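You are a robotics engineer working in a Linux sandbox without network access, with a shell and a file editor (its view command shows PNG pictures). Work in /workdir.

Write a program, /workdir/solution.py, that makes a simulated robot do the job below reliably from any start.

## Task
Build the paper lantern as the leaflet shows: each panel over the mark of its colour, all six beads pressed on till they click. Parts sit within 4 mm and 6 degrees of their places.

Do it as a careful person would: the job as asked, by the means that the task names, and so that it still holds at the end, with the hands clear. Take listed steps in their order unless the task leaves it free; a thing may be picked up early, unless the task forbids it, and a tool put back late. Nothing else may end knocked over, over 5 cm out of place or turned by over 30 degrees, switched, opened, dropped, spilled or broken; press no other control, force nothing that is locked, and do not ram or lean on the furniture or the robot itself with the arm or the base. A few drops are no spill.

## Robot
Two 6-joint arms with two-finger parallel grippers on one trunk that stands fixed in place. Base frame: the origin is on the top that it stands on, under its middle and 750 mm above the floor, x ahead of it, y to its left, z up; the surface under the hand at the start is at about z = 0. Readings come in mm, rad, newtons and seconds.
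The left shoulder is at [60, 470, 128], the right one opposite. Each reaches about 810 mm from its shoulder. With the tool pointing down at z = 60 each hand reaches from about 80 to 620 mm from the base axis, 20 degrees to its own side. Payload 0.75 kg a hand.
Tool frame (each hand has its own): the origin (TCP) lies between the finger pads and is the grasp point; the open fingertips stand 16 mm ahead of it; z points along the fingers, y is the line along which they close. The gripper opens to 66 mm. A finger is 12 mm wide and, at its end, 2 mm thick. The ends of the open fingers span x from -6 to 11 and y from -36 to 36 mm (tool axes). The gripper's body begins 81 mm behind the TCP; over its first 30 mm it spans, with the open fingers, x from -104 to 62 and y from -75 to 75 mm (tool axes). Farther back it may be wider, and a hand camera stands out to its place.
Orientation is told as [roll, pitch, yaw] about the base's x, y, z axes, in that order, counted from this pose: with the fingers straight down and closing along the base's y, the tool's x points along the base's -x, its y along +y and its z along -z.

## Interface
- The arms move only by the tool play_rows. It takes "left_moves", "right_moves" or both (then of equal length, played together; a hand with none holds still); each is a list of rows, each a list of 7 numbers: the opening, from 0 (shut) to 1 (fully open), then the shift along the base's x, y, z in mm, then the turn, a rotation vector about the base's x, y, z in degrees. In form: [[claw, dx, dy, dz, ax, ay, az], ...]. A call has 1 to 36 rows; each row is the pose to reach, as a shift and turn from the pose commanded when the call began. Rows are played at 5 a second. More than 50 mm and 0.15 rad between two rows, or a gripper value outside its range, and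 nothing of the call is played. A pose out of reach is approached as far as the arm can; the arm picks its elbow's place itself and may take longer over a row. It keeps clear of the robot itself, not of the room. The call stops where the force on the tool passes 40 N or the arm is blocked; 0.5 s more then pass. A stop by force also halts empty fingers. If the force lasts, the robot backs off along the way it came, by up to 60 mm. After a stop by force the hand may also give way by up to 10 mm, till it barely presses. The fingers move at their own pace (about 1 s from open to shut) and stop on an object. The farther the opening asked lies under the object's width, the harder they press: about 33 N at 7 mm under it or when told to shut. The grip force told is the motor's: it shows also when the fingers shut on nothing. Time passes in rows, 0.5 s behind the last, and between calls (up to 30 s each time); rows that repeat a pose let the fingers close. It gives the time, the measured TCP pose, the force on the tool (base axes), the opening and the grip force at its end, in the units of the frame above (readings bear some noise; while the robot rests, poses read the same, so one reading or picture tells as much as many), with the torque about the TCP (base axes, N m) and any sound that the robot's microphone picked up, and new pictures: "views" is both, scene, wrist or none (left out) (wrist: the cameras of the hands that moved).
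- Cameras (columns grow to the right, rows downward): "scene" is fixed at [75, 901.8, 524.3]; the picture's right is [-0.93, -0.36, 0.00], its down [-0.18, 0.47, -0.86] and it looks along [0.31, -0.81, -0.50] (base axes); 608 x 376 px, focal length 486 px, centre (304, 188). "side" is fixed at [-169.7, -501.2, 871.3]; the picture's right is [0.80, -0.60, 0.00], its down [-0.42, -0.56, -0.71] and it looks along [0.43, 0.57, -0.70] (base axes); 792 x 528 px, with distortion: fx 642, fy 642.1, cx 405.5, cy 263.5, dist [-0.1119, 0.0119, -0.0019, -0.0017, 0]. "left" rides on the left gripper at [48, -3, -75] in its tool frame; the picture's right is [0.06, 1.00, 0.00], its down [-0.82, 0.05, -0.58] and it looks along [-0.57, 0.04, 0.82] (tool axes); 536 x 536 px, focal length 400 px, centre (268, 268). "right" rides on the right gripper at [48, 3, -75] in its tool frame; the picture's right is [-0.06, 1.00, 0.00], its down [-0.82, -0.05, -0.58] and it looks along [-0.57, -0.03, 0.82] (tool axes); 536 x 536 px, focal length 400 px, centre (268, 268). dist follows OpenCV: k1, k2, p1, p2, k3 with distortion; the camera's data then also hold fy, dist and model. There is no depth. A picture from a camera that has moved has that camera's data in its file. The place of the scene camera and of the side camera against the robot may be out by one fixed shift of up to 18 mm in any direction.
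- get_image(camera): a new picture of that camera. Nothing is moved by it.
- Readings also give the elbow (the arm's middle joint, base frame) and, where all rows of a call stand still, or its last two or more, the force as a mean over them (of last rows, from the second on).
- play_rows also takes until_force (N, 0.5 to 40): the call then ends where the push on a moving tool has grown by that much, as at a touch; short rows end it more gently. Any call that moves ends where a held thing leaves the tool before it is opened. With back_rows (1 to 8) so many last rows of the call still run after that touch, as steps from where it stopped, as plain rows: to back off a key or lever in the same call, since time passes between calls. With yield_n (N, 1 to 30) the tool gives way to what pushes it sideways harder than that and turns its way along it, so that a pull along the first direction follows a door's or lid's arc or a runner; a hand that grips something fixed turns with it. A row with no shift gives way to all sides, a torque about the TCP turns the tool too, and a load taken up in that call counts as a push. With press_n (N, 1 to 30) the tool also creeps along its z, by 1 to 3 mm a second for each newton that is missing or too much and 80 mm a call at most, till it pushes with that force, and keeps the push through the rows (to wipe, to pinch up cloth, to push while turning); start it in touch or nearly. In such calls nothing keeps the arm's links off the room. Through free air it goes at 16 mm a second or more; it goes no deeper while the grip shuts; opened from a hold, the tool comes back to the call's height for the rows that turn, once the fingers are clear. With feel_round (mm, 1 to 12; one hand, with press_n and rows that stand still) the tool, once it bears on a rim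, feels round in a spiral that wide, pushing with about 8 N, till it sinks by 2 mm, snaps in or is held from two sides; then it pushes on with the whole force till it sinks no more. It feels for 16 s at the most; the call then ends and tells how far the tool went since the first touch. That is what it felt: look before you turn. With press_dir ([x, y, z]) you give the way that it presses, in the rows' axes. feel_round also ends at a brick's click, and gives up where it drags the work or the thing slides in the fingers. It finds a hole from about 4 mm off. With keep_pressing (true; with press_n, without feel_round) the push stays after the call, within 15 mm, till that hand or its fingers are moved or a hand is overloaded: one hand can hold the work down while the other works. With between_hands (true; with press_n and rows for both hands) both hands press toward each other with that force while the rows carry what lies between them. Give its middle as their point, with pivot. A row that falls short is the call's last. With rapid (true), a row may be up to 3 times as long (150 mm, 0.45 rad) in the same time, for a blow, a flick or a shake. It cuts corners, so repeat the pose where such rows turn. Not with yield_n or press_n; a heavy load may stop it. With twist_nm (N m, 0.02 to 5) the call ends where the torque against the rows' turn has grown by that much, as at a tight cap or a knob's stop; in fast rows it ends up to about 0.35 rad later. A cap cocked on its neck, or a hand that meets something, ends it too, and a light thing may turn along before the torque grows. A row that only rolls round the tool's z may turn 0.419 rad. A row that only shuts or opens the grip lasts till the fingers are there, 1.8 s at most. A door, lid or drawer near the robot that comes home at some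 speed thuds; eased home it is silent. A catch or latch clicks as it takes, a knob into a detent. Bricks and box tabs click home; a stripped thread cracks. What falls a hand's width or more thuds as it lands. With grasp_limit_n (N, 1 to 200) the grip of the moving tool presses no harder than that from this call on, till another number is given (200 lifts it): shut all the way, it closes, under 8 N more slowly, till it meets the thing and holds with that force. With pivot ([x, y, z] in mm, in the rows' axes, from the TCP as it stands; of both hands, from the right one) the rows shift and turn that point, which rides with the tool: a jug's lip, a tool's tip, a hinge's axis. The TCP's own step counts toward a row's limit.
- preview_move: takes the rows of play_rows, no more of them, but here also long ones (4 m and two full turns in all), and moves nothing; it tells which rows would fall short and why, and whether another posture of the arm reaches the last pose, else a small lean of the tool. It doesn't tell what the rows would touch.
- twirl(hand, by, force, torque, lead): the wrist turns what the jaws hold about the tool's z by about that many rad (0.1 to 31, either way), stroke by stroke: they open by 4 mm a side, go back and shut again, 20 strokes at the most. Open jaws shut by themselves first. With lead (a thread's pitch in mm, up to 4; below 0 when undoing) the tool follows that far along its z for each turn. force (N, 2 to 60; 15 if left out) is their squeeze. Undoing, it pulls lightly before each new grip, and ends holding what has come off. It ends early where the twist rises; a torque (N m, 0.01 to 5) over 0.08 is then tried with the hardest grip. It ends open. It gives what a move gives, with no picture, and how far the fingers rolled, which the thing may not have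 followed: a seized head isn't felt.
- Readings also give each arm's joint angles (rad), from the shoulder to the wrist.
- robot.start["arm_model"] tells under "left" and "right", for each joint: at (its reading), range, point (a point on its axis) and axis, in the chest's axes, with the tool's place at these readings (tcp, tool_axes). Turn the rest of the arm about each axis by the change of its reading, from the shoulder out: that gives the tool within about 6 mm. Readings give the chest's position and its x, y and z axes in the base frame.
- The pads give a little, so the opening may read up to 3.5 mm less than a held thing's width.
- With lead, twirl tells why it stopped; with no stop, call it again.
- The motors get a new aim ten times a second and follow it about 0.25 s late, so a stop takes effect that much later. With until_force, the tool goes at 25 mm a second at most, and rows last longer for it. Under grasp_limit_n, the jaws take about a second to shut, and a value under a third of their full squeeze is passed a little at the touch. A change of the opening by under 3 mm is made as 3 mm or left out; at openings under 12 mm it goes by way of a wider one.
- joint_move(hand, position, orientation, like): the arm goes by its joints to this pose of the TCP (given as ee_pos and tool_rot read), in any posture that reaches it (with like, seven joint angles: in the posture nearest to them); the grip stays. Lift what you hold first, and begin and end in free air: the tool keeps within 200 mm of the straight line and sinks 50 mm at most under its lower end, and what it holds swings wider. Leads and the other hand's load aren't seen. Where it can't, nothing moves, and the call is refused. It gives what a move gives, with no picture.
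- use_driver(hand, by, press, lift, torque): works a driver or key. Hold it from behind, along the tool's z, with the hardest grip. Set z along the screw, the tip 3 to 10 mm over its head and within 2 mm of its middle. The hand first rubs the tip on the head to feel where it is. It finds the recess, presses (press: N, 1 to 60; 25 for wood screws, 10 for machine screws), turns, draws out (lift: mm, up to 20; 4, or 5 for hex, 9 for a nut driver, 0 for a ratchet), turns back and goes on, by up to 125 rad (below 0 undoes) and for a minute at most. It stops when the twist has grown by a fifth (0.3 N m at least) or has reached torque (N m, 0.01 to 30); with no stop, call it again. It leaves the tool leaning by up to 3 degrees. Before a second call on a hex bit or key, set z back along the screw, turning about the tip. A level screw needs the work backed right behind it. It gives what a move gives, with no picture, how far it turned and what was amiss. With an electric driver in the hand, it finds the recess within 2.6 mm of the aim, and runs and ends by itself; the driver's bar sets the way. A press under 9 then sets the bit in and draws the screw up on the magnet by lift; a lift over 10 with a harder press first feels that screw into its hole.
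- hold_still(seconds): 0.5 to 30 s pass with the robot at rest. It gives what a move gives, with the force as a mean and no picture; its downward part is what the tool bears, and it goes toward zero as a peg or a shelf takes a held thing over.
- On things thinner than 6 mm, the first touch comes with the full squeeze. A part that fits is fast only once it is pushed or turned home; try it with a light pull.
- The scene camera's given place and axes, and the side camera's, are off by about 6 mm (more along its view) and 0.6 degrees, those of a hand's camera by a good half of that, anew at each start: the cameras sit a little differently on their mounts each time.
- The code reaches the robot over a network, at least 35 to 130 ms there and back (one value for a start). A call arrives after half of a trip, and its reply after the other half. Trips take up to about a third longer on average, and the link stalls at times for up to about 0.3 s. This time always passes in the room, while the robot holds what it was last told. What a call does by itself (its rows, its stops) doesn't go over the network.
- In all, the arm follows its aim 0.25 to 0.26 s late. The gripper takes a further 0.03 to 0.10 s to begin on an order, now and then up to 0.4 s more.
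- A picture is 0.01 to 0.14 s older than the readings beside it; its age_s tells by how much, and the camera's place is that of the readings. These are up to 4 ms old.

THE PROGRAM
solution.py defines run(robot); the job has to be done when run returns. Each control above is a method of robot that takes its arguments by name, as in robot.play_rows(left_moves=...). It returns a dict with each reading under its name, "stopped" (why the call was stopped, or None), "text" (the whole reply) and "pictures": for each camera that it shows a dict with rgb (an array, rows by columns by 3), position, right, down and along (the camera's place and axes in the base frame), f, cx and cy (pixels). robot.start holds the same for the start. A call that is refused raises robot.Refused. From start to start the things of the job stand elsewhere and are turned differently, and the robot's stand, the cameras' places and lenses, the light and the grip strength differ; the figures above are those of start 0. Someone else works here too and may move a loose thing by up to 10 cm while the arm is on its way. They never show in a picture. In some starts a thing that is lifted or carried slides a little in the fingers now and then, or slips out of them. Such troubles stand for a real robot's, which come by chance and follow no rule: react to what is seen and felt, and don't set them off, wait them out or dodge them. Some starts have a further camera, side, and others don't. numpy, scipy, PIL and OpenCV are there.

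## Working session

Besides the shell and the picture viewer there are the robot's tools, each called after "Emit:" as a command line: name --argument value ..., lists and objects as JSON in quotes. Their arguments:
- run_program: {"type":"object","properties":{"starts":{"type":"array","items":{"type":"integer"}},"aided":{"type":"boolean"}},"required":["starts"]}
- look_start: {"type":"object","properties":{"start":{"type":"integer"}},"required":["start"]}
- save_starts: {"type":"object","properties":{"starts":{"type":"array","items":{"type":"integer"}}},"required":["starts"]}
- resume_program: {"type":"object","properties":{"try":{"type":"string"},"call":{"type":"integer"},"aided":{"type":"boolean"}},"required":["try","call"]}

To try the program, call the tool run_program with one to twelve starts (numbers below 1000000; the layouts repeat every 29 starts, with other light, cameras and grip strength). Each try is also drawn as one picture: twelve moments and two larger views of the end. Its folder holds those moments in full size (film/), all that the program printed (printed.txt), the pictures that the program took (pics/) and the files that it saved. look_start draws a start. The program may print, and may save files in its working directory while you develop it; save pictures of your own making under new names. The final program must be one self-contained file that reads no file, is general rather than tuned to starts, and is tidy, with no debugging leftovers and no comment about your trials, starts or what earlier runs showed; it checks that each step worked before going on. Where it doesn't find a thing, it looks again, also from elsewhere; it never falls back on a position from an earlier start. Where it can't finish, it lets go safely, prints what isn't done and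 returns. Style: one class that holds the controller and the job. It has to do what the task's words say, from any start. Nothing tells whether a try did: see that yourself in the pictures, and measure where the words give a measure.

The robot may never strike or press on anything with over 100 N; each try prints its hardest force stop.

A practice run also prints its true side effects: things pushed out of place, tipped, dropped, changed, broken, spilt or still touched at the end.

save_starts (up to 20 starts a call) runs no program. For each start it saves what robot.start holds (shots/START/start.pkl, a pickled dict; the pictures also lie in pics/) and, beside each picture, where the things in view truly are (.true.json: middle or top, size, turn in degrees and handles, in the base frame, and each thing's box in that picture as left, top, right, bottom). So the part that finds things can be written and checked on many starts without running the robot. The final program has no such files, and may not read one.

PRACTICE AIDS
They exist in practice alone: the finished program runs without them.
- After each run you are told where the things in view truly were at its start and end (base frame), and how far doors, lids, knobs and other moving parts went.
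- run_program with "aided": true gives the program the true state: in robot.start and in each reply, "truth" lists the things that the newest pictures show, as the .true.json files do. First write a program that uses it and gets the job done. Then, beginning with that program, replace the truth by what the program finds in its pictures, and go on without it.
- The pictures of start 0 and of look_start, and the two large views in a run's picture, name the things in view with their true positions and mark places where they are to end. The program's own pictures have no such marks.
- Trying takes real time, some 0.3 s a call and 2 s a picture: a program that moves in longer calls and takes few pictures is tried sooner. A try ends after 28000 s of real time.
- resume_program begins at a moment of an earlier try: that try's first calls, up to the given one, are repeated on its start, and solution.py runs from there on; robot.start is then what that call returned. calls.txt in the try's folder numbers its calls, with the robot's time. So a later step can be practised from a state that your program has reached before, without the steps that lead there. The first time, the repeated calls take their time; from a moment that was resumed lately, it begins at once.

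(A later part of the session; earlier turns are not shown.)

```bash
cd /workdir; cat src/a_head.py
```

```text
"""Builds the paper lantern: posts, candle, roof, beads, then the red, yellow and green panels."""
import functools
import itertools
from types import SimpleNamespace as Record

import cv2
import numpy as np
from scipy.sparse.csgraph import dijkstra
from scipy.spatial import ConvexHull
from scipy.spatial.distance import cdist
from scipy.spatial.transform import Rotation

JOINTS = [0, 1, 3, 4, 5, 6]
UP = np.array([0.0, 0.0, 1.0])
OPENING = 66.0
BAND = np.array([4.0, 10.0, 8.0, 3.5, 3.5, 4.0]) / 1000    # half the dead band of each joint, rad
REACH = np.array([400.0, 450.0, 400.0, 200.0, 250.0, 120.0])    # about how far each joint swings the hand, mm / rad
STIFFNESS = np.array([43.0, 265.0, 227.0, 10.4, 37.0, 10.4]) * 1000    # of each joint, N mm / rad
FINGER = np.array([(7.5, -0.5, 17), (7.5, 3.5, 17), (-7, -0.5, 17), (19, 22, -30), (17, 70, -45),
                   (-15, 70, -55), (-33, 4, -55)])    # what hides the hand camera's view
AREAS = {"left": (250, 900), "middle": (20, 250), "right": (-900, 20)}    # strips of the table, by y

# The kit, in mm. A part's frame has its origin under its middle; a hexagon has a corner on x.
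BASE_TOP = 32.0
POST_CIRCLE = 82.0
SLOT_APOTHEM = 71.0
ROOF_THICK = 8.0
BOARD_TOP = 8.0
HOLE_FLOOR = 8.0
POST_SHOULDER = 143.5

# For each kind: its width in the grip, the fingers' gap around it, the height of its middle, the height
# over its seat at which the seat takes it, and the height up to which the way down is narrow.
KINDS = {"post": Record(width=12.0, spread=34.0, middle=82.0, engage=24.0, above=44.0),
         "candle": Record(width=37.8, spread=54.0, middle=24.0, engage=8.0, above=90.0),
         "roof": Record(width=26.0, spread=48.0, middle=8.0, engage=20.5, above=45.0),
         "bead": Record(width=17.8, spread=30.0, middle=9.0, engage=12.5, above=40.0),
         "panel": Record(width=12.0, spread=26.0, middle=76.0, engage=138.0, above=0.0)}
ALL_ROUND = np.radians(np.arange(0, 360, 15))

# Colour weights that are higher inside a feature than around it.
TINT = {"red": (1.0, -0.6, -0.4), "yellow": (0.3, 0.7, -0.8), "green": (-0.6, 1.0, -0.2),
        "gold": (0.55, 0.1, -1.0), "dark": (-0.4, -0.3, -0.3), "any": (0.0, 0.0, 0.0)}


# ---------------------------------------------------------------- geometry

def pose(rot=None, pos=(0, 0, 0)):
    out = np.eye(4)
    out[:3, 3] = pos
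    if rot is not None:
        out[:3, :3] = rot
    return out


def rotation(vector):
    return cv2.Rodrigues(np.asarray(vector, float))[0]


def rotvec(rot):
    return Rotation.from_matrix(rot[:3, :3]).as_rotvec()


def yawed(angle, pos=(0, 0, 0)):
    return pose(rotation(UP * angle), pos)


def yaw_of(frame):
    return np.arctan2(frame[1, 0], frame[0, 0])


def inverse(frame):
    return pose(frame[:3, :3].T, -frame[:3, :3].T @ frame[:3, 3])


def apply(frame, points):
    return np.asarray(points, float) @ frame[:3, :3].T + frame[:3, 3]


def shifted(frame, shift):
    return pose(frame[:3, :3], frame[:3, 3] + shift)


def raised(frame, height):
    return shifted(frame, UP * height)


def backed(frame, distance):
    """The tool's pose drawn back along its fingers."""
    return shifted(frame, -distance * frame[:3, 2])


def nudged(frame, step):
    """The frame turned about its own origin by step[:3] and shifted by step[3:]."""
    return pose(rotation(step[:3]) @ frame[:3, :3], frame[:3, 3] + step[3:])


def gap(start, end):
    """The step that nudges start into end."""
    return np.r_[rotvec(end[:3, :3] @ start[:3, :3].T), end[:3, 3] - start[:3, 3]]


def apart(first, second):
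    return np.linalg.norm(first[:3, 3] - second[:3, 3])


def unit(vectors):
    return vectors / np.maximum(np.linalg.norm(vectors, axis=-1, keepdims=True), 1e-9)


def wrap(angle, period=2 * np.pi):
    return (angle + period / 2) % period - period / 2


def level(angle):
    return np.array([np.cos(angle), np.sin(angle), 0.0])


def tool_pose(pos, heading, lean=0.0, roll=0.0):
    """Fingers down, then leaning out along the heading; at roll 0 the camera is behind them."""
    rot = rotation(UP * heading) @ rotation([0, -lean, 0]) @ np.diag([-1.0, 1.0, -1.0])
    return pose(rot @ rotation(UP * roll), pos)


def pointing(axis, pos):
    """The frame at pos with its z along the axis and its y level."""
    return yawed(np.arctan2(axis[1], axis[0]), pos) @ pose(rotation((0, np.arccos(np.clip(axis[2], -1, 1)), 0)))


def tilt_of(frame):
    return np.degrees(np.arccos(np.clip(frame[2, 2], -1, 1)))


def lever(point, origin):
    """Maps a (turn, shift) step about origin to the same step about point."""
    out = np.eye(6)
    out[3:, :3] = np.cross(np.eye(3), point - origin).T
    return out


# ---------------------------------------------------------------- shapes
# A shape is a list of convex pieces, each a cloud of points in the part's frame.

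def turned(*profile):
    """A solid of revolution with these (radius, height) corners."""
    spokes = np.array([level(a) for a in np.arange(48) * np.pi / 24])
    return np.vstack([radius * spokes + height * UP for radius, height in profile])


def block(half_x, half_y, low, high):
    return np.array(list(itertools.product((-half_x, half_x), (-half_y, half_y), (low, high))), float)


def hexagon(apothem, low, high):
    return np.array([apothem / np.cos(np.pi / 6) * level(k * np.pi / 3) + z * UP
                     for k in range(6) for z in (low, high)])


SHAPES = {
    "base": [hexagon(85, 0, BASE_TOP), turned((24.2, BASE_TOP), (24.2, 40))],
    "post": [turned((4.2, 0), (6, 2), (6, 143.5)), turned((3, 143.5), (3, 160), (1.2, 164))],
    "cup": [turned((11, 0), (11, 20))],
    "candle": [turned((18, 0), (19, 0.9), (19.1, 48.1), (18.2, 49.6)),
               turned((2.1, 46), (4, 52.4), (3.8, 57.8), (0.7, 68))],
    "roof": [hexagon(84.8, 0, ROOF_THICK), turned((13, 20), (13, 39), (8, 44))],
    "bead": [turned((7.5, 0), (8.6, 2.4), (8.9, 6), (8.9, 9), (8.7, 12.2), (7.5, 15.2), (5.5, 17.2), (3, 18.5),
                    (0.5, 19))],
    "panel": [block(2.5, 30.5, 0, 138), block(6, 28, 138, 152)],
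    "rack": [block(9, 36, 0, 25)],
    "board": [block(155, 110, 0, BOARD_TOP)],
    "foot": [turned((105, 0), (105, 12)), turned((68, 12), (68, 90)), turned((55, 90), (55, 190))],
    "pole": [turned((50, -200), (50, 400))]}
LOOSE = (1.0, 1.0, 1.0, 99, 99, 99)


def distance(shape, frame, points):
    """How far each point is from the round or boxed bounds of the shape's pieces."""
    local, nearest = apply(inverse(frame), points), np.inf
    for piece in shape:
        low, high = piece.min(0), piece.max(0)
        outside = np.maximum(local - high, low - local)
        if len(piece) > 8:
            outside[..., 0] = np.linalg.norm(local[..., :2], axis=-1) - high[0]
            outside = outside[..., ::2]
        nearest = np.minimum(nearest, np.linalg.norm(np.maximum(outside, 0), axis=-1)
                             + np.minimum(outside.max(-1), 0))
    return nearest


@functools.lru_cache
def hand_balls(opening):
    """Balls (x, y, z, radius) in the tool frame that fill the hand."""
    balls = [(52, 0, -80, 15), (30, 0, -82, 12), (-40, 0, -122, 20), (-64, 0, -117, 26), (-83, 0, -110, 26)]
    balls += [(0, 0, z, 31) for z in range(-110, -215, -25)]
    balls += [(x, y, -80, 13) for x in (-6, 6) for y in np.linspace(-64, 64, 9)]
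    for z, half_width, thick in ((14.5, 6.5, 3), (10, 8, 5), (4, 10, 7.5), (-4, 13, 11), (-15, 17, 16),
                                 (-28, 22, 21), (-43, 28, 26), (-58, 22, 22)):
        radius = thick / 2
        balls += [(k * (half_width - radius), side * (opening / 2 + radius), z, radius)
                  for k in (-1, 0, 1) for side in (-1, 1)]
    return np.array(balls, float)


def placed_balls(balls, frame):
    return np.c_[apply(frame, balls[:, :3]), balls[:, 3]]


def skin(shape):
    """Small balls all over a shape."""
    points = np.vstack([np.linspace(first, second, int(np.linalg.norm(second - first) / 12) + 2)
                        for piece in shape
                        for first, second in itertools.combinations(piece[::6 if len(piece) > 12 else 1], 2)])
    cells = np.unique(np.floor(points / 13), axis=0, return_index=True)[1]
    return np.c_[points[cells], np.full(len(cells), 1.0)]


SKINS = {kind: skin(SHAPES[kind]) for kind in ("post", "candle", "roof", "bead", "panel")}
PLANES = {kind: [np.unique(ConvexHull(piece[::4 if len(piece) > 12 else 1]).equations.round(3), axis=0)
                 for piece in shape] for kind, shape in SHAPES.items()}
BOUNDS = {kind: (UP * shape[-1][:, 2].max() / 2,
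                 np.linalg.norm(np.vstack(shape) - UP * shape[-1][:, 2].max() / 2, axis=1).max() + 1)
          for kind, shape in SHAPES.items()}


def covered(kind, frame, eye, points):
    """Which points a part hides from an eye."""
    eye, points = apply(inverse(frame), eye), apply(inverse(frame), points)
    rays = points - eye - 2.5 * unit(points - eye)
    hidden = np.zeros(len(points), bool)
    for planes in PLANES[kind]:
        rate = rays @ planes[:, :3].T + 1e-9
        cross = (0.6 - planes[:, 3] - planes[:, :3] @ eye) / rate
        hidden |= np.where(rate < 0, cross, 0).max(1) < np.where(rate > 0, cross, 1).min(1).clip(max=1)
    return hidden
```

```bash
cd /workdir; cat src/b_vision.py
```

```text
# ---------------------------------------------------------------- edge models
# A model is an array with one row a point: place, outward normal, normal of its face, tint.

def edge_points(places, outward, face, tint):
    places = np.asarray(places, float)
    return np.hstack([places] + [np.broadcast_to(part, places.shape)
                                 for part in (outward, face, TINT[tint])])


def placed(model, frame):
    rot = frame[:3, :3].T
    return np.hstack([apply(frame, model[:, :3]), model[:, 3:6] @ rot, model[:, 6:9] @ rot,
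                      model[:, 9:]])


def circle_edge(centre, radius, count, tint, outward=1, face=UP):
    spokes = np.array([level(a) for a in np.arange(count) * 2 * np.pi / count])
    return edge_points(centre + radius * spokes, outward * spokes, face, tint)


def box_edge(centre, along, across, corner, tint, spacing=5.0):
    """The outline of a rectangle with the two half sides given, leaving out its corners."""
    face = unit(np.cross(along, across))
    sides = []
    for side, other in ((along, across), (across, along)):
        half = max(np.linalg.norm(side) - corner, 0.0)
        steps = np.linspace(-half, half, int(2 * half / spacing) + 2)[:, None] * unit(np.array(side))
        for sign in (1, -1):
            out = sign * np.array(other, float)
            sides.append(edge_points(centre + steps + out, unit(out), face, tint))
    return np.vstack(sides)


def hexagon_edge(height):
    rim = [(84.9, y, height) for y in np.linspace(-42, 42, 12)]
    return edge_points(rim, (1, 0, 0), UP, "any")


def outline(shape, eye, spacing=3.0, tint="any"):
    """The model of the outline that a shape shows to an eye."""
    ahead = unit(shape[0].mean(0) - eye)
    across = np.linalg.svd(ahead[None])[2][1:]

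    def flat(points):
        return (1000 * (points - eye) @ across.T / ((points - eye) @ ahead)[:, None]).astype(np.float32)

    rims = [piece[cv2.convexHull(flat(piece), returnPoints=False)[:, 0]] for piece in shape]
    parts = []
    for k, rim in enumerate(rims):
        sides = np.roll(rim, -1, axis=0) - rim
        ends = np.cumsum(np.linalg.norm(np.cross(sides, unit(rim - eye)), axis=1) + 1e-9)
        steps = np.arange(spacing / 2, ends[-1], spacing)
        side = np.searchsorted(ends, steps)
        share = 1 - (ends[side] - steps) / np.diff(np.r_[0, ends])[side]
        places = rim[side] + sides[side] * share[:, None]
        face = unit(eye - places)
        outward = unit(np.cross(sides[side], face))
        outward *= np.sign(((places - rim.mean(0)) * outward).sum(1))[:, None]
        shown = np.ones(len(places), bool)
        for other in rims[:k] + rims[k + 1:]:
            shown &= ~within(flat(other), flat(places + 0.5 * outward))
        parts.append(edge_points(places, outward, face, tint)[shown])
    return np.vstack(parts)


def within(polygon, points, margin=0.0):
    """Which points lie in a convex polygon, or within the margin of it."""
    sides = np.roll(polygon, -1, axis=0) - polygon
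    inward = unit(sides[:, ::-1] * (1, -1))
    inward *= np.sign(((polygon.mean(0) - polygon) * inward).sum(1))[:, None]
    return (points @ inward.T - (polygon * inward).sum(1) >= -margin).all(1)


def post_model(eye):
    return outline(SHAPES["post"], eye, 1.5)


def bead_model(eye):
    return outline(SHAPES["bead"], eye, 1.0, "gold")


def candle_model(eye):
    flame = outline(SHAPES["candle"][1:], eye, 1.5, "gold")
    return np.vstack([outline(SHAPES["candle"][:1], eye, 2.5), flame[(flame[:, 2] > 50) | (eye[2] > 90)],
                      circle_edge(49.6 * UP, 15.8, 30, "dark")])


def panel_model(colour, eye):
    """The outline, the top of the tab and the frame that is printed on the faces."""
    ink = "green" if colour == "red" else "red"
    face = (np.sign(eye[0]) * 2.5, 0, 69.5)
    frame = [box_edge(face, (0, np.sign(eye[0]) * (26 + side), 0), (0, 0, 55 + side), 3, ink, 6) for side in (1, -1)]
    frame[1][:, 3:6] *= -1
    return np.vstack([outline(SHAPES["panel"], eye, 4), box_edge(151.8 * UP, (5.8, 0, 0), (0, 27.8, 0), 2, "any", 3),
                      *frame])


def side_angle(side):
    return np.pi / 6 + side * np.pi / 3


def base_marks(colours):
    return np.vstack([placed(box_edge((53, 0, BASE_TOP), (8.15, 0, 0), (0, 22.2, 0), 5, colour),
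                             yawed(side_angle(side))) for side, colour in enumerate(colours)])


@functools.lru_cache
def base_model(colours):
    parts = [base_marks(colours), circle_edge((0, 0, 39.6), 24.2, 36, "yellow")]
    for side, colour in enumerate(colours):
        wall = [box_edge((85.2, 0, 19.8), (0, 25.3, 0), (0, 0, 7.45), 3, colour),
                box_edge((72.3, 0, BASE_TOP), (5.55, 0, 0), (0, 31.25, 0), 4, "dark", 7),
                hexagon_edge(BASE_TOP)]
        parts.append(placed(np.vstack(wall), yawed(side_angle(side))))
        parts.append(circle_edge(POST_CIRCLE * level(side * np.pi / 3) + BASE_TOP * UP, 7.9, 16, "dark"))
    return np.vstack(parts)


def frame_model(colours, posts, eye):
    """The base with the posts that stand in it at these poses."""
    shown = [placed(outline(SHAPES["post"], apply(inverse(post), eye), 5), post) for post in posts]
    return np.vstack([base_model(tuple(colours))] + [model[model[:, 2] > BASE_TOP + 2] for model in shown])


def roof_circles():
    return np.vstack([circle_edge(ROOF_THICK * UP, 53.7, 48, "yellow"),
                      circle_edge(ROOF_THICK * UP, 45.7, 48, "yellow", -1)])


def roof_model():
    parts = [roof_circles()]
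    for side in range(6):
        wall = [box_edge((SLOT_APOTHEM, 0, ROOF_THICK), (4.35, 0, 0), (0, 31.3, 0), 3, "dark", 5),
                hexagon_edge(ROOF_THICK)]
        parts.append(placed(np.vstack(wall), yawed(side_angle(side))))
        parts.append(circle_edge(POST_CIRCLE * level(side * np.pi / 3) + ROOF_THICK * UP, 3.5, 8, "dark"))
    return np.vstack(parts)


MODELS = {"post": post_model, "candle": candle_model, "bead": bead_model, "roof": roof_model(),
          "board": box_edge(BOARD_TOP * UP, (155, 0, 0), (0, 110, 0), 14, "any", 8)}


# ---------------------------------------------------------------- pictures
# A view is a dict: rgb, soft (smoothed), cam (the camera's pose), f, middle (pixel), hand, q.

def project(view, points):
    local = apply(inverse(view["cam"]), points)
    return local[..., :2] / np.maximum(local[..., 2:], 1e-3) * view["f"] + view["middle"]


def sight(view, pixels):
    """Unit lines of sight through these pixels."""
    flat = (np.asarray(pixels, float) - view["middle"]) / view["f"]
    return unit(np.concatenate([flat, np.ones_like(flat[..., :1])], -1) @ view["cam"][:3, :3].T)


def on_level(view, pixels, height):
    rays, eye = sight(view, pixels), view["cam"][:3, 3]
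    return eye + rays * (height - eye[2]) / np.minimum(rays[..., 2:], -1e-3)


def sample(image, pixels):
    pixels = pixels.astype(np.float32)
    return cv2.remap(image, pixels[..., 0], pixels[..., 1], cv2.INTER_LINEAR,
                     borderMode=cv2.BORDER_REPLICATE)


def in_sight(view, pixels):
    """Which pixels lie in the picture and clear of the fingers."""
    columns, rows = np.moveaxis(np.clip(pixels + 0.5, 0, np.array(view["free"].shape[::-1]) - 1).astype(int), -1, 0)
    return view["free"][rows, columns] > 0


def find_edges(view, model, reach):
    """Looks across each visible model point for its edge, up to reach pixels away.

    Gives the points that were looked for, the edges' normals in the picture, how far along these
    the edges lie, and which were found."""
    facing = (unit(view["cam"][:3, 3] - model[:, :3]) * model[:, 6:9]).sum(1) > 0.22
    model = model[facing & in_sight(view, project(view, model[:, :3]))]
    if not len(model):
        return np.zeros((0, 3)), np.zeros((0, 2)), np.zeros(0), np.zeros(0, bool)
    points, tint = model[:, :3], model[:, 9:]
    pixels = project(view, points)
    along = unit(project(view, points + 0.1 * np.cross(model[:, 6:9], model[:, 3:6])) - pixels)
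    normal = along[:, ::-1] * (1, -1)
    normal *= np.sign(((project(view, points + 0.1 * model[:, 3:6]) - pixels) * normal).sum(1))[:, None]
    steps = np.arange(-reach - 1.5, reach + 1.6, 0.5)
    across = pixels[:, None] + steps[:, None] * normal[:, None]
    profile = sum(sample(view["soft"], across + k * along[:, None]) for k in (-1, 0, 1)) / 3
    change = profile[:, :-2] - profile[:, 2:]
    slope = np.where(tint.any(1)[:, None], (change * tint[:, None]).sum(2),
                     0.6 * np.linalg.norm(change, axis=2))
    steps = steps[1:-1]
    best = (slope * np.exp(-0.5 * (steps / reach) ** 2))[:, 1:-1].argmax(1) + 1
    before, peak, after = (slope[np.arange(len(best)), best + k] for k in (-1, 0, 1))
    offset = steps[best] + 0.5 * np.clip(0.5 * (before - after)
                                         / np.minimum(before - 2 * peak + after, -1e-6), -1, 1)
    return points, normal, offset, (peak > 4) & (peak >= before) & (peak >= after)


def fit_pose(views, shape, frame, reaches, slack, hidden=None, about=None):
    """Fits a part's pose to the edges in the views, each of which may be a little off the others.

    slack says how far each of turn and shift may be from the pose given (about another frame, if given);
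    hidden(view, points) marks covered points. Gives the pose, how many points were looked for, how many
    and what share of them fit, and the information."""
    first, drifts = frame, np.zeros((len(views), 2))
    play = [0.5 * view["f"] / np.linalg.norm(view["cam"][:3, 3] - frame[:3, 3]) for view in views]
    prior = np.diag(1 / np.square(np.r_[slack, np.repeat(play, 2) * (1 if len(views) > 1 else 1e-3)]))
    if about is not None:
        change = np.kron(np.eye(2), about[:3, :3].T) @ lever(about[:3, 3], frame[:3, 3])
        prior[:6, :6] = change.T @ prior[:6, :6] @ change
    for reach in reaches:
        rows, offsets, looked = [], [], 0
        for k, view in enumerate(views):
            model = seen_from(view, shape, frame)
            if hidden:
                model = model[~hidden(view, model[:, :3])]
            points, normal, offset, found = find_edges({**view, "middle": view["middle"] + drifts[k]},
                                                       model, reach)
            looked += len(points)
            points, normal = points[found], normal[found]
            local = apply(inverse(view["cam"]), points)
            pull = np.c_[normal, -(normal * local[:, :2]).sum(1) / local[:, 2]] * view["f"] / local[:, 2:]
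            pull = pull @ view["cam"][:3, :3].T
            rows.append(np.c_[np.cross(points - frame[:3, 3], pull), pull,
                              np.kron(np.eye(len(views))[k], normal)])
            offsets.append(offset[found])
        rows, offsets, step = np.vstack(rows), np.concatenate(offsets), np.zeros(len(prior))
        for scale in (reach, reach / 2, reach / 4, reach / 5, reach / 5):
            weight = 1 / (1 + ((offsets - rows @ step) / scale) ** 2) / max(1.0, reach / 2) ** 2
            information = rows.T @ (rows * weight[:, None])
            step = np.linalg.solve(information + prior, rows.T @ (weight * offsets)
                                   - prior @ np.r_[gap(first, frame), drifts.ravel()])
        frame, drifts = nudged(frame, step[:6]), drifts + step[6:].reshape(-1, 2)
    good = np.exp(-np.square((offsets - rows @ step) / 0.9)).sum()
    return Record(frame=frame, looked=looked, good=good, share=good / max(looked, 1), information=information[:6, :6])


def edge_maps(view):
    """For eight directions, how surely an edge runs across that direction near each pixel."""
    if "edges" not in view:
        dx, dy = (cv2.Sobel(view["soft"], -1, *order, scale=1 / 8) for order in ((1, 0), (0, 1)))
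        maps = []
        for x, y, _ in map(level, np.arange(8) * np.pi / 8):
            rise = np.linalg.norm(x * dx + y * dy, axis=2) - 2 * np.linalg.norm(y * dx - x * dy, axis=2)
            maps.append(cv2.dilate(np.clip(rise / 10, 0, 1).astype(np.float32), np.ones((3, 3))))
        view["edges"] = np.where(view["free"] > 0, np.array(maps), np.nan)
    return view["edges"]


def seen_from(view, shape, frame):
    """The model in its place; shape is a model, or gives one for an eye in the part's frame."""
    return placed(shape(apply(inverse(frame), view["cam"][:3, 3])) if callable(shape) else shape, frame)


def match(views, shape, frame, shifts):
    """How well the views show a model's edges at each of these small shifts from a pose."""
    scores = []
    for view in views:
        model = seen_from(view, shape, frame)
        points = model[:, :3]
        along = project(view, points + 0.1 * np.cross(model[:, 6:9], model[:, 3:6])) - project(view, points)
        bins = np.round(np.arctan2(along[:, 0], -along[:, 1]) * 8 / np.pi).astype(int) % 8
        maps = edge_maps(view)
        pixels = np.clip(project(view, points + shifts[:, None]) + 0.5, 0, maps.shape[1] - 1).astype(int)
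        found = maps[bins, pixels[..., 1], pixels[..., 0]]
        scores.append((np.nansum(found, 1), np.isfinite(found).sum(1), np.full(len(shifts), len(points))))
    total, seen, count = np.sum(scores, 0)
    return total / np.maximum(seen, 0.6 * count)


def scan(views, shape, frame, extent, step=2.0):
    """The poses within the (x, y) extent of a pose at which a shape matches, the best first."""
    tile = np.arange(-20, 20, step)
    tile = np.array([(x, y, 0) for x in tile for y in tile])
    found = []
    for x, y in itertools.product(*(np.arange(-reach + 20, reach + 20, 40) for reach in extent)):
        middle = shifted(frame, (x, y, 0))
        scores = match(views, shape, middle, tile)
        for _ in range(2):
            best = scores.argmax()
            found.append((scores[best], shifted(middle, tile[best])))
            scores[np.linalg.norm(tile - tile[best], axis=1) < 14] = 0
    return sorted(found, key=lambda item: -item[0])


def colour_masks(view):
    hue, saturation, value = cv2.split(cv2.cvtColor(view["soft"] / 255, cv2.COLOR_RGB2HSV))
    return {"yellow": (hue > 42) & (hue < 75) & (saturation > 0.3) & (value > 0.55),
            "green": (hue > 100) & (hue < 175) & (saturation > 0.22) & (value > 0.3),
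            "red": (np.abs(wrap(hue, 360)) < 16) & (saturation > 0.45) & (value > 0.55)}


def find_base(view):
    """Guesses at the base's pose and its marks' colours from patches of the marks' size."""
    patches = []
    for colour, mask in colour_masks(view).items():
        mask = cv2.morphologyEx(mask.astype(np.uint8), cv2.MORPH_OPEN, np.ones((3, 3)))
        for outline in cv2.findContours(mask, cv2.RETR_LIST, cv2.CHAIN_APPROX_NONE)[0]:
            flat = on_level(view, outline[:, 0], BASE_TOP)[:, :2].astype(np.float32)
            centre, size, turn = cv2.minAreaRect(flat)
            if 30 < max(size) < 56 and 10 < min(size) < 24:
                patches.append((colour, np.array(centre), np.radians(turn + 90 * (size[0] > size[1]))))
    guesses = []
    for (_, centre, across), flip in itertools.product(patches, (0, np.pi)):
        marks = np.array([53 * level(across + flip + k * np.pi / 3)[:2] for k in range(6)])
        pairs = [(k, patch) for k in range(6) for patch in patches
                 if np.linalg.norm(centre - marks[0] + marks[k] - patch[1]) < 14]
        colours = {k % 3: patch[0] for k, patch in pairs}
        if len(set(colours.values())) == 2 and len(colours) == 2:
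            colours[3 - sum(colours)] = ({"red", "yellow", "green"} - set(colours.values())).pop()
        if len(pairs) >= 3 and len(set(colours.values())) == 3:
            middle = np.mean([patch[1] - marks[k] for k, patch in pairs], 0)
            guesses.append((len(pairs), yawed(across + flip - np.pi / 6, (*middle, 0)),
                            tuple(colours[k % 3] for k in range(6))))
    return [guess[1:] for guess in sorted(guesses, key=lambda guess: -guess[0])[:3]]


def find_roof(view, middle, extent):
    """Guesses at the roof's pose: its circles give the place, its slots the turn."""
    guesses = []
    for _, frame in scan([view], roof_circles()[::2], pose(None, middle), extent, 2.5)[:3]:
        turns = [frame @ yawed(angle) for angle in np.radians(np.arange(0, 60, 2))]
        guesses.append(max(turns, key=lambda turn: match([view], roof_model(), turn, np.zeros((1, 3)))[0]))
    return guesses


def find_panels(views, middle, extent):
    """Guesses at the poses and colours of upright panels, from the tops of their tabs."""
    top = box_edge(152 * UP, (6, 0, 0), (0, 28, 0), 2, "any", 6)
    found = [item for turn in np.radians(np.arange(0, 180, 5)) for item in scan(views, top, yawed(turn, middle), extent)]
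    masks, guesses = [colour_masks(view) for view in views], []
    for _, frame in sorted(found, key=lambda item: -item[0])[:120]:
        places = apply(frame, [(0, y, 152) for y in range(-24, 25, 6)])
        shares = {colour: np.mean([sample(mask[colour].astype(np.float32), project(view, places)[None])
                                   for view, mask in zip(views, masks)]) for colour in masks[0]}
        colour = max(shares, key=shares.get)
        if shares[colour] > 0.3 and all(apart(frame, guess[0]) > 8 for guess in guesses):
            guesses.append((frame, colour))
    return guesses[:14]


def likeness(view, kind):
    """How much each pixel has the gold of a bead or the white of the candle."""
    hue, saturation, value = cv2.split(cv2.cvtColor(view["soft"] / 255, cv2.COLOR_RGB2HSV))
    if kind == "bead":
        return (np.clip((saturation - 0.55) / 0.25, 0, 1) * np.clip((value - 0.2) / 0.2, 0, 1)
                * (np.abs(hue - 40) < 20)).astype(np.float32)
    return np.clip((0.3 - saturation) / 0.12, 0, 1) * np.clip((value - 0.55) / 0.3, 0, 1)


def spots(views, kind, middle, extent, radius, hidden):
    """Places level with middle that have the kind's colour over the radius and not around, the best first."""
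    grid = np.stack(np.meshgrid(*(np.arange(-reach, reach, radius / 6) for reach in extent), [0]), -1)
    grid = grid[:, :, 0] + middle
    spread = np.hypot(*np.mgrid[-12:13, -12:13])
    scores = []
    for view in views:
        pixels = project(view, grid)
        shown = in_sight(view, pixels)
        shown[shown] = ~hidden(view, grid[shown])
        shown, means = shown.astype(np.float32), []
        for ring in (spread < 5.5, (spread > 8.5) & (spread < 12)):
            total, weight = (cv2.filter2D(layer, -1, (ring / ring.sum()).astype(np.float32))
                             for layer in (sample(likeness(view, kind), pixels) * shown, shown))
            means.append(np.where(weight > 0.5, total / np.maximum(weight, 0.5), np.nan))
        scores.append(means[0] - means[1])
    score = np.nansum(scores, 0) / (np.isfinite(scores).sum(0) + 0.3)
    peaks = (score == cv2.dilate(score, np.ones((13, 13)))) & (score > 0.15)
    return sorted(zip(score[peaks], grid[peaks]), key=lambda spot: -spot[0])


def hole_evidence(views, frame):
    """From -1 to 1: whether a bead's hole is dark in the views that should show it."""
    votes = []
    for view in views:
        if unit(frame[:3, 3] - view["cam"][:3, 3]) @ frame[:3, 2] > 0.45:
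            places = np.vstack([UP, circle_edge((0, 0, 0), 6, 12, "any")[:, :3]])
            red = sample(view["soft"], project(view, apply(frame, places))[None])[0, :, 0]
            votes.append(np.clip((0.55 - red[0] / np.median(red[1:])) / 0.15, -1, 1))
    return np.mean(votes) if votes else 0.0


def meeting(views, kind, spot, radius):
    """Where the lines of sight to a patch of the kind's colour near the spot meet."""
    normal = np.diag([1e-3, 1e-3, 0.03])
    pull = normal @ spot
    for view in views:
        found = spots([view], kind, spot, (4 * radius, 4 * radius), radius, lambda _, grid: grid[:, 2] < 0)
        for _, place in [item for item in found if np.linalg.norm(item[1] - spot) < 1.7 * radius][:1]:
            ray = unit(place - view["cam"][:3, 3])
            across = np.eye(3) - np.outer(ray, ray)
            normal, pull = normal + across, pull + across @ place
    return np.linalg.solve(normal, pull)


def tipped_axes(*tilts):
    """Up, and for each (tilt, count) so many directions all round at that tilt."""
    return [UP] + [np.cos(tilt) * UP + np.sin(tilt) * level(k * 2 * np.pi / count)
                   for tilt, count in tilts for k in range(count)]
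```

```bash
cd /workdir; cat src/c_control.py
```

```text
class LanternBuilder:
    """The controller and the job. A RuntimeError says that the step under way has failed."""

    def __init__(self, robot):
        self.robot, self.reply = robot, robot.start
        chest = np.array(robot.start["chest position"], float)
        self.arms = []
        for name in ("left", "right"):
            model = robot.start["arm_model"][name]
            zero = np.array(model["at"])[JOINTS]
            self.arms.append(Record(
                name=name, zero=zero, q=zero, limits=np.array(model["range"])[JOINTS],
                axes=unit(np.array(model["axis"])[JOINTS]), points=np.array(model["point"])[JOINTS] + chest,
                home=pose(Rotation.from_matrix(np.transpose(model["tool_axes"])).as_matrix(),
                          model["tcp"] + chest),
                # What calibration finds: joint offsets and the stand's and the camera's true places.
                offsets=np.zeros(6), stand=np.eye(4), mount=np.eye(4), lens=None,
                # The command differs from the posture by a sag and by a lead within the dead band.
                command=zero, sag=np.zeros(6), lead=np.zeros(6),
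                claw=1.0, opening=OPENING, held=None, hold=None))
        self.left, self.right = self.arms
        self.heard = ""
        self.read(robot.start)
        self.parts = [self.new_part("foot", pose(None, self.shoulder(arm) * (1, 1, 0))) for arm in self.arms]
        self.add_part("pole", pose(None, 200 * UP))
        self.base, self.roof, self.board, self.colours = None, None, None, None
        self.marks, self.sightings, self.calibrated = [], [], False
        self.random = np.random.default_rng(0)
        self.floors = dict.fromkeys(AREAS, 175.0)

    @staticmethod
    def new_part(kind, frame, colour=None):
        """A part; once it is built in, seat is its pose on the base."""
        return Record(kind=kind, shape=SHAPES[kind], frame=frame, colour=colour, seat=None, mark=None)

    def add_part(self, kind, frame, colour=None):
        self.parts.append(self.new_part(kind, frame, colour))
        return self.parts[-1]

    def other(self, arm):
        return self.right if arm is self.left else self.left

    def loose(self, kind):
        return [part for part in self.parts if part.kind == kind and part.seat is None]

    def seated(self, kind):
        return [part for part in self.parts if part.kind == kind and part.seat is not None]

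    def forget(self, parts):
        self.parts = [part for part in self.parts if not any(part is other for other in parts)]

    # ------------------------------------------------------------ kinematics

    @staticmethod
    def chain(arm, q):
        """The tool's pose as the motors tell it, its Jacobian and the joints' places."""
        rot, shift = np.eye(3), np.zeros(3)
        axes, points = np.zeros((6, 3)), np.zeros((6, 3))
        for k, (axis, point, angle) in enumerate(zip(arm.axes, arm.points, q - arm.zero)):
            axes[k], points[k] = rot @ axis, rot @ point + shift
            rot = rot @ rotation(axis * angle)
            shift = points[k] - rot @ point
        frame = pose(rot, shift) @ arm.home
        return frame, np.vstack([axes.T, np.cross(axes, frame[:3, 3] - points).T]), points

    def solve(self, arm, target, q):
        """The joint angles near q that read as this pose, or None."""
        for _ in range(25):
            frame, jacobian, _ = self.chain(arm, q)
            error = gap(frame, target) * (200, 200, 200, 1, 1, 1)
            if np.abs(error).max() < 0.01:
                return q
            jacobian[:3] *= 200
            step = np.linalg.solve(jacobian.T @ jacobian + 4 * np.eye(6), jacobian.T @ error)
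            q = q + step * min(1.0, 0.5 / np.abs(step).max())
        return None

    def tool(self, arm, q=None):
        """Where the tool truly is."""
        return arm.stand @ self.chain(arm, (arm.q if q is None else q) + arm.offsets)[0]

    def camera(self, arm, q=None):
        return self.tool(arm, q) @ arm.lens @ arm.mount

    @staticmethod
    def shoulder(arm):
        return arm.points[1]

    def bearing(self, arm, pos):
        away = pos[:2] - self.shoulder(arm)[:2]
        return np.arctan2(away[1], away[0])

    def posture(self, arm, target, near=None, spare=1.0):
        """Joint angles that truly put the tool at the target, with some spare to all limits."""
        wrist = target[:3, 3] - 200 * target[:3, 2]
        if np.linalg.norm(wrist - self.shoulder(arm)) > 602 - 10 * spare:
            return None
        if near is None:
            near = np.array([self.bearing(arm, wrist) * arm.axes[0, 2], 0.0, 1.6, 0.0, 1.5, 0.0])
            near[5] = rotvec(inverse(self.chain(arm, near)[0]) @ target)[2]
            near[5] *= np.sign(arm.axes[5] @ arm.home[:3, 2])
        q = self.solve(arm, inverse(arm.stand) @ target, near + arm.offsets)
        if q is None:
            return None
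        q = q - arm.offsets
        q[5] = wrap(q[5])
        room = np.minimum(q - arm.limits[:, 0], arm.limits[:, 1] - q).min()
        return q if min(room, q[4] - 0.25, q[2] - 0.25) > 0.02 + 0.08 * spare else None

    def line(self, arm, target, start=None, step=12.0):
        """Postures along the straight way to the target, or None if it leaves the arm's reach."""
        q = arm.q if start is None else start
        first = self.tool(arm, q)
        way = gap(first, target)
        count = int(max(np.linalg.norm(way[3:]), np.linalg.norm(way[:3]) * 250) / step) + 1
        path = []
        for k in range(1, count + 1):
            before, q = q, self.posture(arm, nudged(first, way * k / count), q, spare=0.0)
            if q is None or np.abs(q - before).max() > 1.0:
                return None
            path.append(q)
        return path

    def swing(self, arm, start, end, step=34.0):
        """Postures along the straight way in joint space."""
        frames = [self.chain(arm, q)[0] for q in np.linspace(start, end, 6)]
        speeds = np.array([gap(a, b) for a, b in zip(frames, frames[1:])]) * 5
        length = max(np.linalg.norm(speeds[:, 3:], axis=1).max(),
                     np.linalg.norm(speeds[:, :3], axis=1).max() * 320)
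        return list(np.linspace(start, end, int(length / step) + 2)[1:])

    # ------------------------------------------------------------ keeping clear

    def balls(self, arm, q, opening=None, loaded=True):
        """Balls that fill the hand, what it holds and the forearm."""
        frame, _, joints = self.chain(arm, q + arm.offsets)
        balls = hand_balls(round(arm.opening if opening is None else opening))
        if loaded and arm.held:
            balls = np.vstack([balls, placed_balls(SKINS[arm.held.kind], arm.hold)])
        forearm = np.c_[np.linspace(joints[4], joints[2], 8), np.full(8, 30.0)]
        return placed_balls(np.vstack([placed_balls(balls, frame), forearm]), arm.stand)

    def room(self, arm, balls, ignore=()):
        """Each ball's distance from the table, the room, the parts and the other arm."""
        points, (x, y, z) = balls[:, :3], balls[:, :3].T
        free = np.minimum(z, np.maximum(520 - x, 0.7 * (z - 150 - np.maximum(x - 520, 0))))
        free = np.minimum(free, np.maximum(y + 300, z - 120))
        low, high = points.min(0) - 220, points.max(0) + 220
        for part in self.parts:
            near = (low < part.frame[:3, 3]).all() and (part.frame[:3, 3] < high).all()
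            if near and not any(part is other for other in (*ignore, self.left.held, self.right.held)):
                free = np.minimum(free, distance(part.shape, part.frame, points))
        other = self.other(arm)
        theirs = self.balls(other, other.q, loaded=not any(other.held is part for part in ignore))
        theirs = theirs[((low + 120 < theirs[:, :3]) & (theirs[:, :3] < high - 120)).all(1)]
        if len(theirs):
            free = np.minimum(free, (cdist(points, theirs[:, :3]) - theirs[:, 3]).min(1))
        return free - balls[:, 3]

    def headroom(self, balls):
        """Each ball's distance from the space in which unknown things may stand."""
        _, y, z, radius = balls.T
        free = np.min([np.maximum(np.maximum(low - y, y - high), z - self.floors[area])
                       for area, (low, high) in AREAS.items()], 0)
        if self.base:
            free = np.maximum(free, 120 - np.linalg.norm(balls[:, :2] - self.base.frame[:2, 3], axis=1))
        return free - radius

    def clearances(self, arm, q):
        balls = self.balls(arm, q)
        return np.array([self.room(arm, balls).min(), self.headroom(balls).min()])

    def allowed(self, arm, path, opening):
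        """Whether the robot lets the arm take these postures; it is asked about those near its foot."""
        shoulder = self.shoulder(arm)
        balls = np.vstack([placed_balls(hand_balls(round(opening)), self.tool(arm, q)) for q in path])
        if (np.linalg.norm(balls[:, :2] - shoulder[:2], axis=1) - balls[:, 3] > 135)[balls[:, 2] < 260].all():
            return True
        path = self.swing(arm, arm.q, path[0], 120.0) + path[1:]
        frames = [self.chain(arm, q + arm.sag)[0] for q in path[::-1][::len(path) // 37 + 1][::-1]]
        frames = [shifted(frame, -3 * level(self.bearing(arm, frame[:3, 3]))) for frame in frames]
        reply = self.robot.preview_move(**self.rows(arm, frames, opening / OPENING))
        return "fall short" not in reply["text"]

    def vias(self, arm, frames, count):
        """Postures above two poses, and so many more at random around them."""
        steps = [(UP * lift - pull * level(self.bearing(arm, frame[:3, 3])), frame)
                 for frame in frames for lift, pull in itertools.product((40, 100, 170, 240), (0, 80))]
        for k in range(count):
            frame, turn = frames[k % 2], gap(frames[k % 2], frames[1 - k % 2]) * (1, 1, 1, 0, 0, 0)
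            shift = self.random.uniform((-120, -120, 10), (120, 120, 280)) * self.random.uniform(0.2, 1)
            steps.append((shift, nudged(frame, turn * max(self.random.uniform(-1, 1), 0))))
        return [q for q in (self.posture(arm, shifted(frame, shift), spare=0.3) for shift, frame in steps)
                if q is not None]

    def route(self, arm, target, least=0.0, effort=4):
        """A clear way to the target, or None. The room that is asked for grows away from its ends."""
        end = self.posture(arm, target)
        if end is None or self.clearances(arm, end).min() < least:
            return None
        ends = [(self.tool(arm, q), self.clearances(arm, q) - 2) for q in (arm.q, end)]

        def is_clear(q):
            tool = self.tool(arm, q)
            need = np.min([room + np.array([slope, 0.4]) * apart(tool, frame) for frame, room in ends], 0)
            return (self.clearances(arm, q) >= np.minimum(need, margin)).all()

        def is_free(first, second):
            path = self.swing(arm, first, second, 16.0)[:-1]
            return all(map(is_clear, path[2::4] + path[::4] + path[1::2]))

        for count, margin, slope in ((None, 20, 0.25), (0, 20, 0.25), (60, 16, 0.15), (200, 10, 0.05))[:effort]:
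            vias = [] if count is None else self.vias(arm, [frame for frame, _ in ends], count)
            nodes = np.array([arm.q, end] + list(filter(is_clear, vias)))
            costs, checked = cdist(nodes * REACH, nodes * REACH) + 40, set()
            for _ in range(300):
                before = dijkstra(costs, indices=1, return_predecessors=True)[1]
                if before[0] < 0:
                    break
                edges = [(0, before[0])]
                while edges[-1][1] != 1:
                    edges.append((edges[-1][1], before[edges[-1][1]]))
                for edge in (edge for edge in edges if edge not in checked):
                    checked.add(edge)
                    if not is_free(*nodes[list(edge)]):
                        costs[edge] = costs[edge[::-1]] = 0
                        break
                else:
                    path = [q for a, b in edges for q in self.swing(arm, nodes[a], nodes[b]) + [nodes[b]]][:-1]
                    if self.allowed(arm, path, max(arm.claw * OPENING, 20)):
                        return path
                    break
        return None

    # ------------------------------------------------------------ motion

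    def read(self, reply):
        self.reply = reply
        self.heard += "".join(line for line in reply["text"].splitlines() if line.startswith("heard"))
        for arm in self.arms:
            rot = Rotation.from_euler("xyz", reply[arm.name + "_tool_rot"]).as_matrix()
            frame = pose(rot @ np.diag([-1.0, 1.0, -1.0]), reply[arm.name + "_ee_pos"])
            angles = np.array(reply[arm.name + "_joint angles"])[JOINTS]
            q = self.solve(arm, frame, angles)
            arm.q, arm.opening = angles if q is None else q, reply[arm.name + "_opening"]
            if arm.held:
                arm.held.frame = self.tool(arm) @ arm.hold

    def rows(self, arm, frames, claw):
        steps = [gap(self.chain(arm, arm.command)[0], frame) for frame in frames]
        return {arm.name + "_moves": [[claw, *step[3:].tolist(), *np.degrees(step[:3]).tolist()] for step in steps]}

    def send(self, arm, commands, **options):
        """Plays joint commands as rows; False if the robot stopped them or fell short of them."""
        for k in range(0, len(commands), 36):
            batch = commands[k:k + 36]
            frames = [self.chain(arm, q)[0] for q in batch]
            self.read(self.robot.play_rows(**self.rows(arm, frames, arm.claw), **options))
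            done = not self.reply["stopped"] and "out of reach" not in self.reply["text"]
            arm.command, arm.lead = (batch[-1], arm.lead) if done else (arm.q + arm.sag, np.zeros(6))
            if arm.held and arm.opening < KINDS[arm.held.kind].width - 7:
                raise RuntimeError(f"the {arm.held.kind} has slipped out of the fingers")
            if not done:
                return False
        return True

    def follow(self, arm, path, touching=False, **options):
        """Takes the arm through these postures, leading each joint by its dead band."""
        before, commands = arm.q, []
        for q in path:
            arm.lead = np.clip(arm.lead + 6 * (q - before), -BAND, BAND)
            commands.append(q + arm.sag + arm.lead)
            before = q
        commands = self.swing(arm, arm.command, commands[0], 42.0) + commands[1:] + commands[-1:]
        done = self.send(arm, commands, **options)
        if done and not touching:
            self.take_up_slack(arm)
        return done

    @staticmethod
    def take_up_slack(arm):
        arm.lead = np.clip(arm.command - arm.q - arm.sag, -BAND, BAND)
        arm.sag = arm.command - arm.q - arm.lead

    def travel(self, arm, path):
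        if path is None:
            raise RuntimeError("no clear way")
        if not self.follow(arm, path):
            raise RuntimeError(f"stopped on the way ({self.reply['stopped']})")

    def go(self, arm, target):
        self.travel(arm, self.route(arm, target))

    def slide(self, arm, target, step=12.0, **options):
        """Moves straight to the target."""
        path = self.line(arm, target, step=step)
        if path is None:
            raise RuntimeError("out of reach")
        return self.follow(arm, path, **options)

    def settle(self, arm, target, way, point=(0, 0, 0), within=0.6, tries=7):
        """Comes to the target along the way, again and again till the tool's point is on that line."""
        goal = self.posture(arm, target, arm.q, spare=0.0)
        back = self.posture(arm, shifted(target, -12 * way), arm.q, spare=0.0)
        if goal is None or back is None:
            raise RuntimeError("out of reach")
        back = back - goal
        back = np.where(back < 0, -1, 1) * np.maximum(np.abs(back), 2.5 * BAND)
        command = goal + arm.sag - np.sign(back) * BAND
        for attempt in range(tries):
            self.send(arm, self.swing(arm, arm.command, command + back)
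                      + [command + back * share for share in (1, 0.5, 0, 0)])
            error = apply(self.tool(arm), point) - apply(target, point)
            turn = np.linalg.norm(gap(self.tool(arm), target)[:3])
            miss = max(np.linalg.norm(np.cross(error, way)), abs(error @ way) / 3, 50 * turn)
            if miss < within * (1 + 0.12 * attempt):
                break
            command = command + (0.6 if attempt else 0.9) * np.clip(goal - arm.q, -0.03, 0.03)
        arm.lead = -np.sign(back) * BAND
        arm.sag = arm.command - arm.q - arm.lead
        return miss

    def grip(self, arm, width, **options):
        """Sets the fingers to this width and gives the opening that they came to."""
        arm.claw = float(np.clip(width / OPENING, 0, 1))
        self.send(arm, [arm.command] * 3, **options)
        return arm.opening

    # ------------------------------------------------------------ looking

    def look(self, arm):
        picture = self.robot.get_image(camera=arm.name)["pictures"][arm.name]
        axes = np.c_[picture["right"], picture["down"], picture["along"]]
        frame = pose(Rotation.from_matrix(axes).as_matrix(), picture["position"])
        if arm.lens is None:
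            arm.lens = inverse(self.chain(arm, arm.q)[0]) @ frame
        q = self.solve(arm, frame @ inverse(arm.lens), arm.q)
        if q is not None:
            arm.q = q
        view = {"arm": arm, "q": arm.q, "cam": self.camera(arm), "f": picture["f"],
                "middle": np.array([picture["cx"], picture["cy"]]) - 0.5,
                "soft": cv2.GaussianBlur(np.asarray(picture["rgb"], np.float32), (0, 0), 0.7)}
        view["free"] = np.zeros(view["soft"].shape[:2], np.uint8)
        view["free"][3:-3, 3:-3] = 1
        for side in (1, -1):
            finger = apply(self.tool(arm), (FINGER + (0, arm.opening / 2, 0)) * (1, side, 1))
            cv2.fillConvexPoly(view["free"], cv2.convexHull(project(view, finger).astype(np.int32)), 0)
        return view

    @staticmethod
    def viewpoint(arm, target, distance, heading, slant, roll=0.0, rise=0.12):
        """The tool's pose from which the camera sees the target slant rad off the vertical."""
        ray = unit(arm.lens[:3, 2] - rise * arm.lens[:3, 1])
        frame = tool_pose((0, 0, 0), heading, slant - np.arccos(ray[2]))
        frame[:3, :3] = rotation(frame[:3, :3] @ ray * roll) @ frame[:3, :3]
        return shifted(frame, target - apply(frame, arm.lens[:3, 3] + ray * distance))

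    def look_at(self, arm, target, distance, turn, slant, roll=0.0, rise=0.12):
        """A view of the target from about there (degrees; turn counts from the arm's bearing), or None."""
        target = np.asarray(target, float)
        heading = self.bearing(arm, target)
        for further, share, flatter in itertools.product((1, 1.25, 1.6, 0.8), (1, 0.5, 0), (0, 15, -15, 30, 45, -40)):
            path = self.route(arm, self.viewpoint(arm, target, distance * further,
                                                  heading + np.radians(turn * share),
                                                  np.radians(slant + flatter), np.radians(roll), rise), 16.0, 3)
            if path is not None:
                self.travel(arm, path + path[-1:])
                return self.look(arm)
        return None

    def hidden(self, view, points, but=None):
        """Which points the known parts hide in this view."""
        eye, hidden = view["cam"][:3, 3], np.zeros(len(points), bool)
        rays = unit(points - eye)
        for part in self.parts:
            centre, reach = BOUNDS[part.kind]
            near = np.linalg.norm(np.cross(apply(part.frame, centre) - eye, rays), axis=1) < reach
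            if part is not but and near.any():
                hidden[near] |= covered(part.kind, part.frame, eye, points[near])
        return hidden

    def see(self, arm, target, *looks):
        """Those of the views that can be had."""
        return [view for view in (self.look_at(arm, target, *look) for look in looks) if view]

    def fit(self, part, views, frame=None, reaches=(7, 4, 2), slack=(0.02, 0.02, 0.02, 9, 9, 3), model=None,
            about=None):
        """Fits a part's pose to views, leaving out what other parts hide."""
        return fit_pose(views, self.model_of(part) if model is None else model,
                        part.frame if frame is None else frame, reaches, slack,
                        functools.partial(self.hidden, but=part), about)

    def model_of(self, part):
        if part.kind == "panel":
            return functools.partial(panel_model, part.colour)
        if part.kind == "base":
            return functools.partial(frame_model, self.colours, [post.seat for post in self.seated("post")])
        return MODELS[part.kind]

    # ------------------------------------------------------------ calibration

    def calibrate(self):
        """Fits joint offsets, stands, camera mounts and the landmarks' poses to all sightings."""
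        spread = np.r_[np.radians([0.4, 0.5, 0.5, 3, 3, 0.3]), np.radians([0.3, 0.3, 0.1]), 1, 1, 2,
                       np.radians([0.4, 0.4, 0.4]), 4, 4, 4]
        prior = 1 / np.concatenate([spread, spread] + [mark.slack for mark in self.marks]) ** 2
        for _ in range(4):
            state = [np.r_[arm.offsets, gap(np.eye(4), arm.stand), gap(np.eye(4), arm.mount)]
                     for arm in self.arms]
            normal, pull = np.diag(prior), -prior * np.r_[state[0], state[1], np.zeros(len(prior) - 36)]
            for arm, q, mark, seen, covariance in self.sightings:
                camera = self.camera(arm, q)
                measured = camera @ seen
                spin = np.kron(np.eye(2), camera[:3, :3])
                tool, jacobian, _ = self.chain(arm, q + arm.offsets)
                rows = np.zeros((6, len(prior)))
                first, place = 0 if arm is self.left else 18, measured[:3, 3]
                rows[:, first:first + 18] = np.hstack([lever(place, tool[:3, 3]) @ jacobian,
                                                       lever(place, np.zeros(3)),
                                                       lever(place, camera[:3, 3]) @ spin])
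                rows[:, 36 + 6 * mark:42 + 6 * mark] = -np.eye(6)
                error = gap(measured, self.marks[mark].frame)
                weight = np.linalg.inv(spin @ covariance @ spin.T + np.diag([1e-6] * 3 + [0.12] * 3))
                weight /= 1 + error @ weight @ error / 40
                normal += rows.T @ weight @ rows
                pull += rows.T @ weight @ error
            step = np.linalg.solve(normal, pull)
            for arm, change in zip(self.arms, step[:36].reshape(2, 18)):
                arm.offsets = arm.offsets + change[:6]
                arm.stand = nudged(arm.stand, change[6:12])
                arm.mount = nudged(arm.mount, change[12:])
            for mark, change in zip(self.marks, step[36:].reshape(-1, 6)):
                mark.frame = nudged(mark.frame, change)

    def add_sighting(self, view, part, fit):
        """Calibrates with one more view of a part; a part that has moved is a new landmark."""
        known = sum(sighting[0] is view["arm"] for sighting in self.sightings)
        moved = np.linalg.norm(gap(part.frame, fit.frame) * (80, 80, 80, 1, 1, 1))
        if part.mark is None or moved > (45 if known < 2 else 15 if known < 5 else 8):
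            part.mark = len(self.marks)
            if part is self.base:
                self.marks.append(Record(frame=yawed(yaw_of(fit.frame), fit.frame[:3, 3] * (1, 1, 0)),
                                         slack=(1e-5, 1e-5, 1, 99, 99, 1e-3)))
            else:
                self.marks.append(Record(frame=fit.frame, slack=(0.05, 0.05, 1, 99, 99, 20)))
        spin = np.kron(np.eye(2), view["cam"][:3, :3])
        covariance = spin.T @ np.linalg.inv(fit.information + 1e-6 * np.eye(6)) @ spin
        self.sightings.append((view["arm"], view["q"], part.mark, inverse(view["cam"]) @ fit.frame, covariance))
        self.calibrate()
        part.frame = self.marks[part.mark].frame
        self.move_lantern(self.base.frame)

    def move_lantern(self, frame):
        self.base.frame = frame
        for part in self.parts:
            if part.seat is not None:
                part.frame = frame @ part.seat

    def sight_base(self, view):
        """Whether this view shows the base; if so, it is added to the sightings."""
        guesses = [(self.base.frame, self.colours)] if self.base else []
        for frame, colours in itertools.chain(guesses, find_base(view)):
            frame = self.fit(self.base, [view], frame, (10, 6, 4), LOOSE, base_marks(colours)).frame
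            fit = self.fit(self.base, [view], frame, (3, 2), LOOSE, base_model(colours))
            if fit.share > 0.45 and fit.good > 100:
                if not self.base:
                    self.base, self.colours = self.add_part("base", fit.frame), colours
                fit.frame = min((fit.frame @ yawed(k * np.pi / 3) for k in range(6) if colours[k] == self.colours[0]),
                                key=lambda turn: abs(gap(turn, self.base.frame)[2]))
                self.add_sighting(view, self.base, fit)
                return True
        return False

    def sight_roof(self, view, middle):
        """Whether this view shows the loose roof; if so, it is added to the sightings."""
        for search in (False, True) if self.roof else (True,):
            for frame in find_roof(view, middle, (120, 160)) if search else [self.roof.frame]:
                frame = self.fit(self.roof, [view], frame, (10, 6, 4), LOOSE, roof_model()[96:]).frame
                fit = self.fit(self.roof, [view], frame, (3, 2), LOOSE, roof_model())
                if fit.share > 0.45 and fit.good > 100:
                    self.roof = self.roof or self.add_part("roof", fit.frame)
                    fit.frame = min((fit.frame @ yawed(k * np.pi / 3) for k in range(6)),
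                                    key=lambda turn: abs(gap(turn, self.roof.frame)[2]))
                    self.add_sighting(view, self.roof, fit)
                    return True
        return False
```

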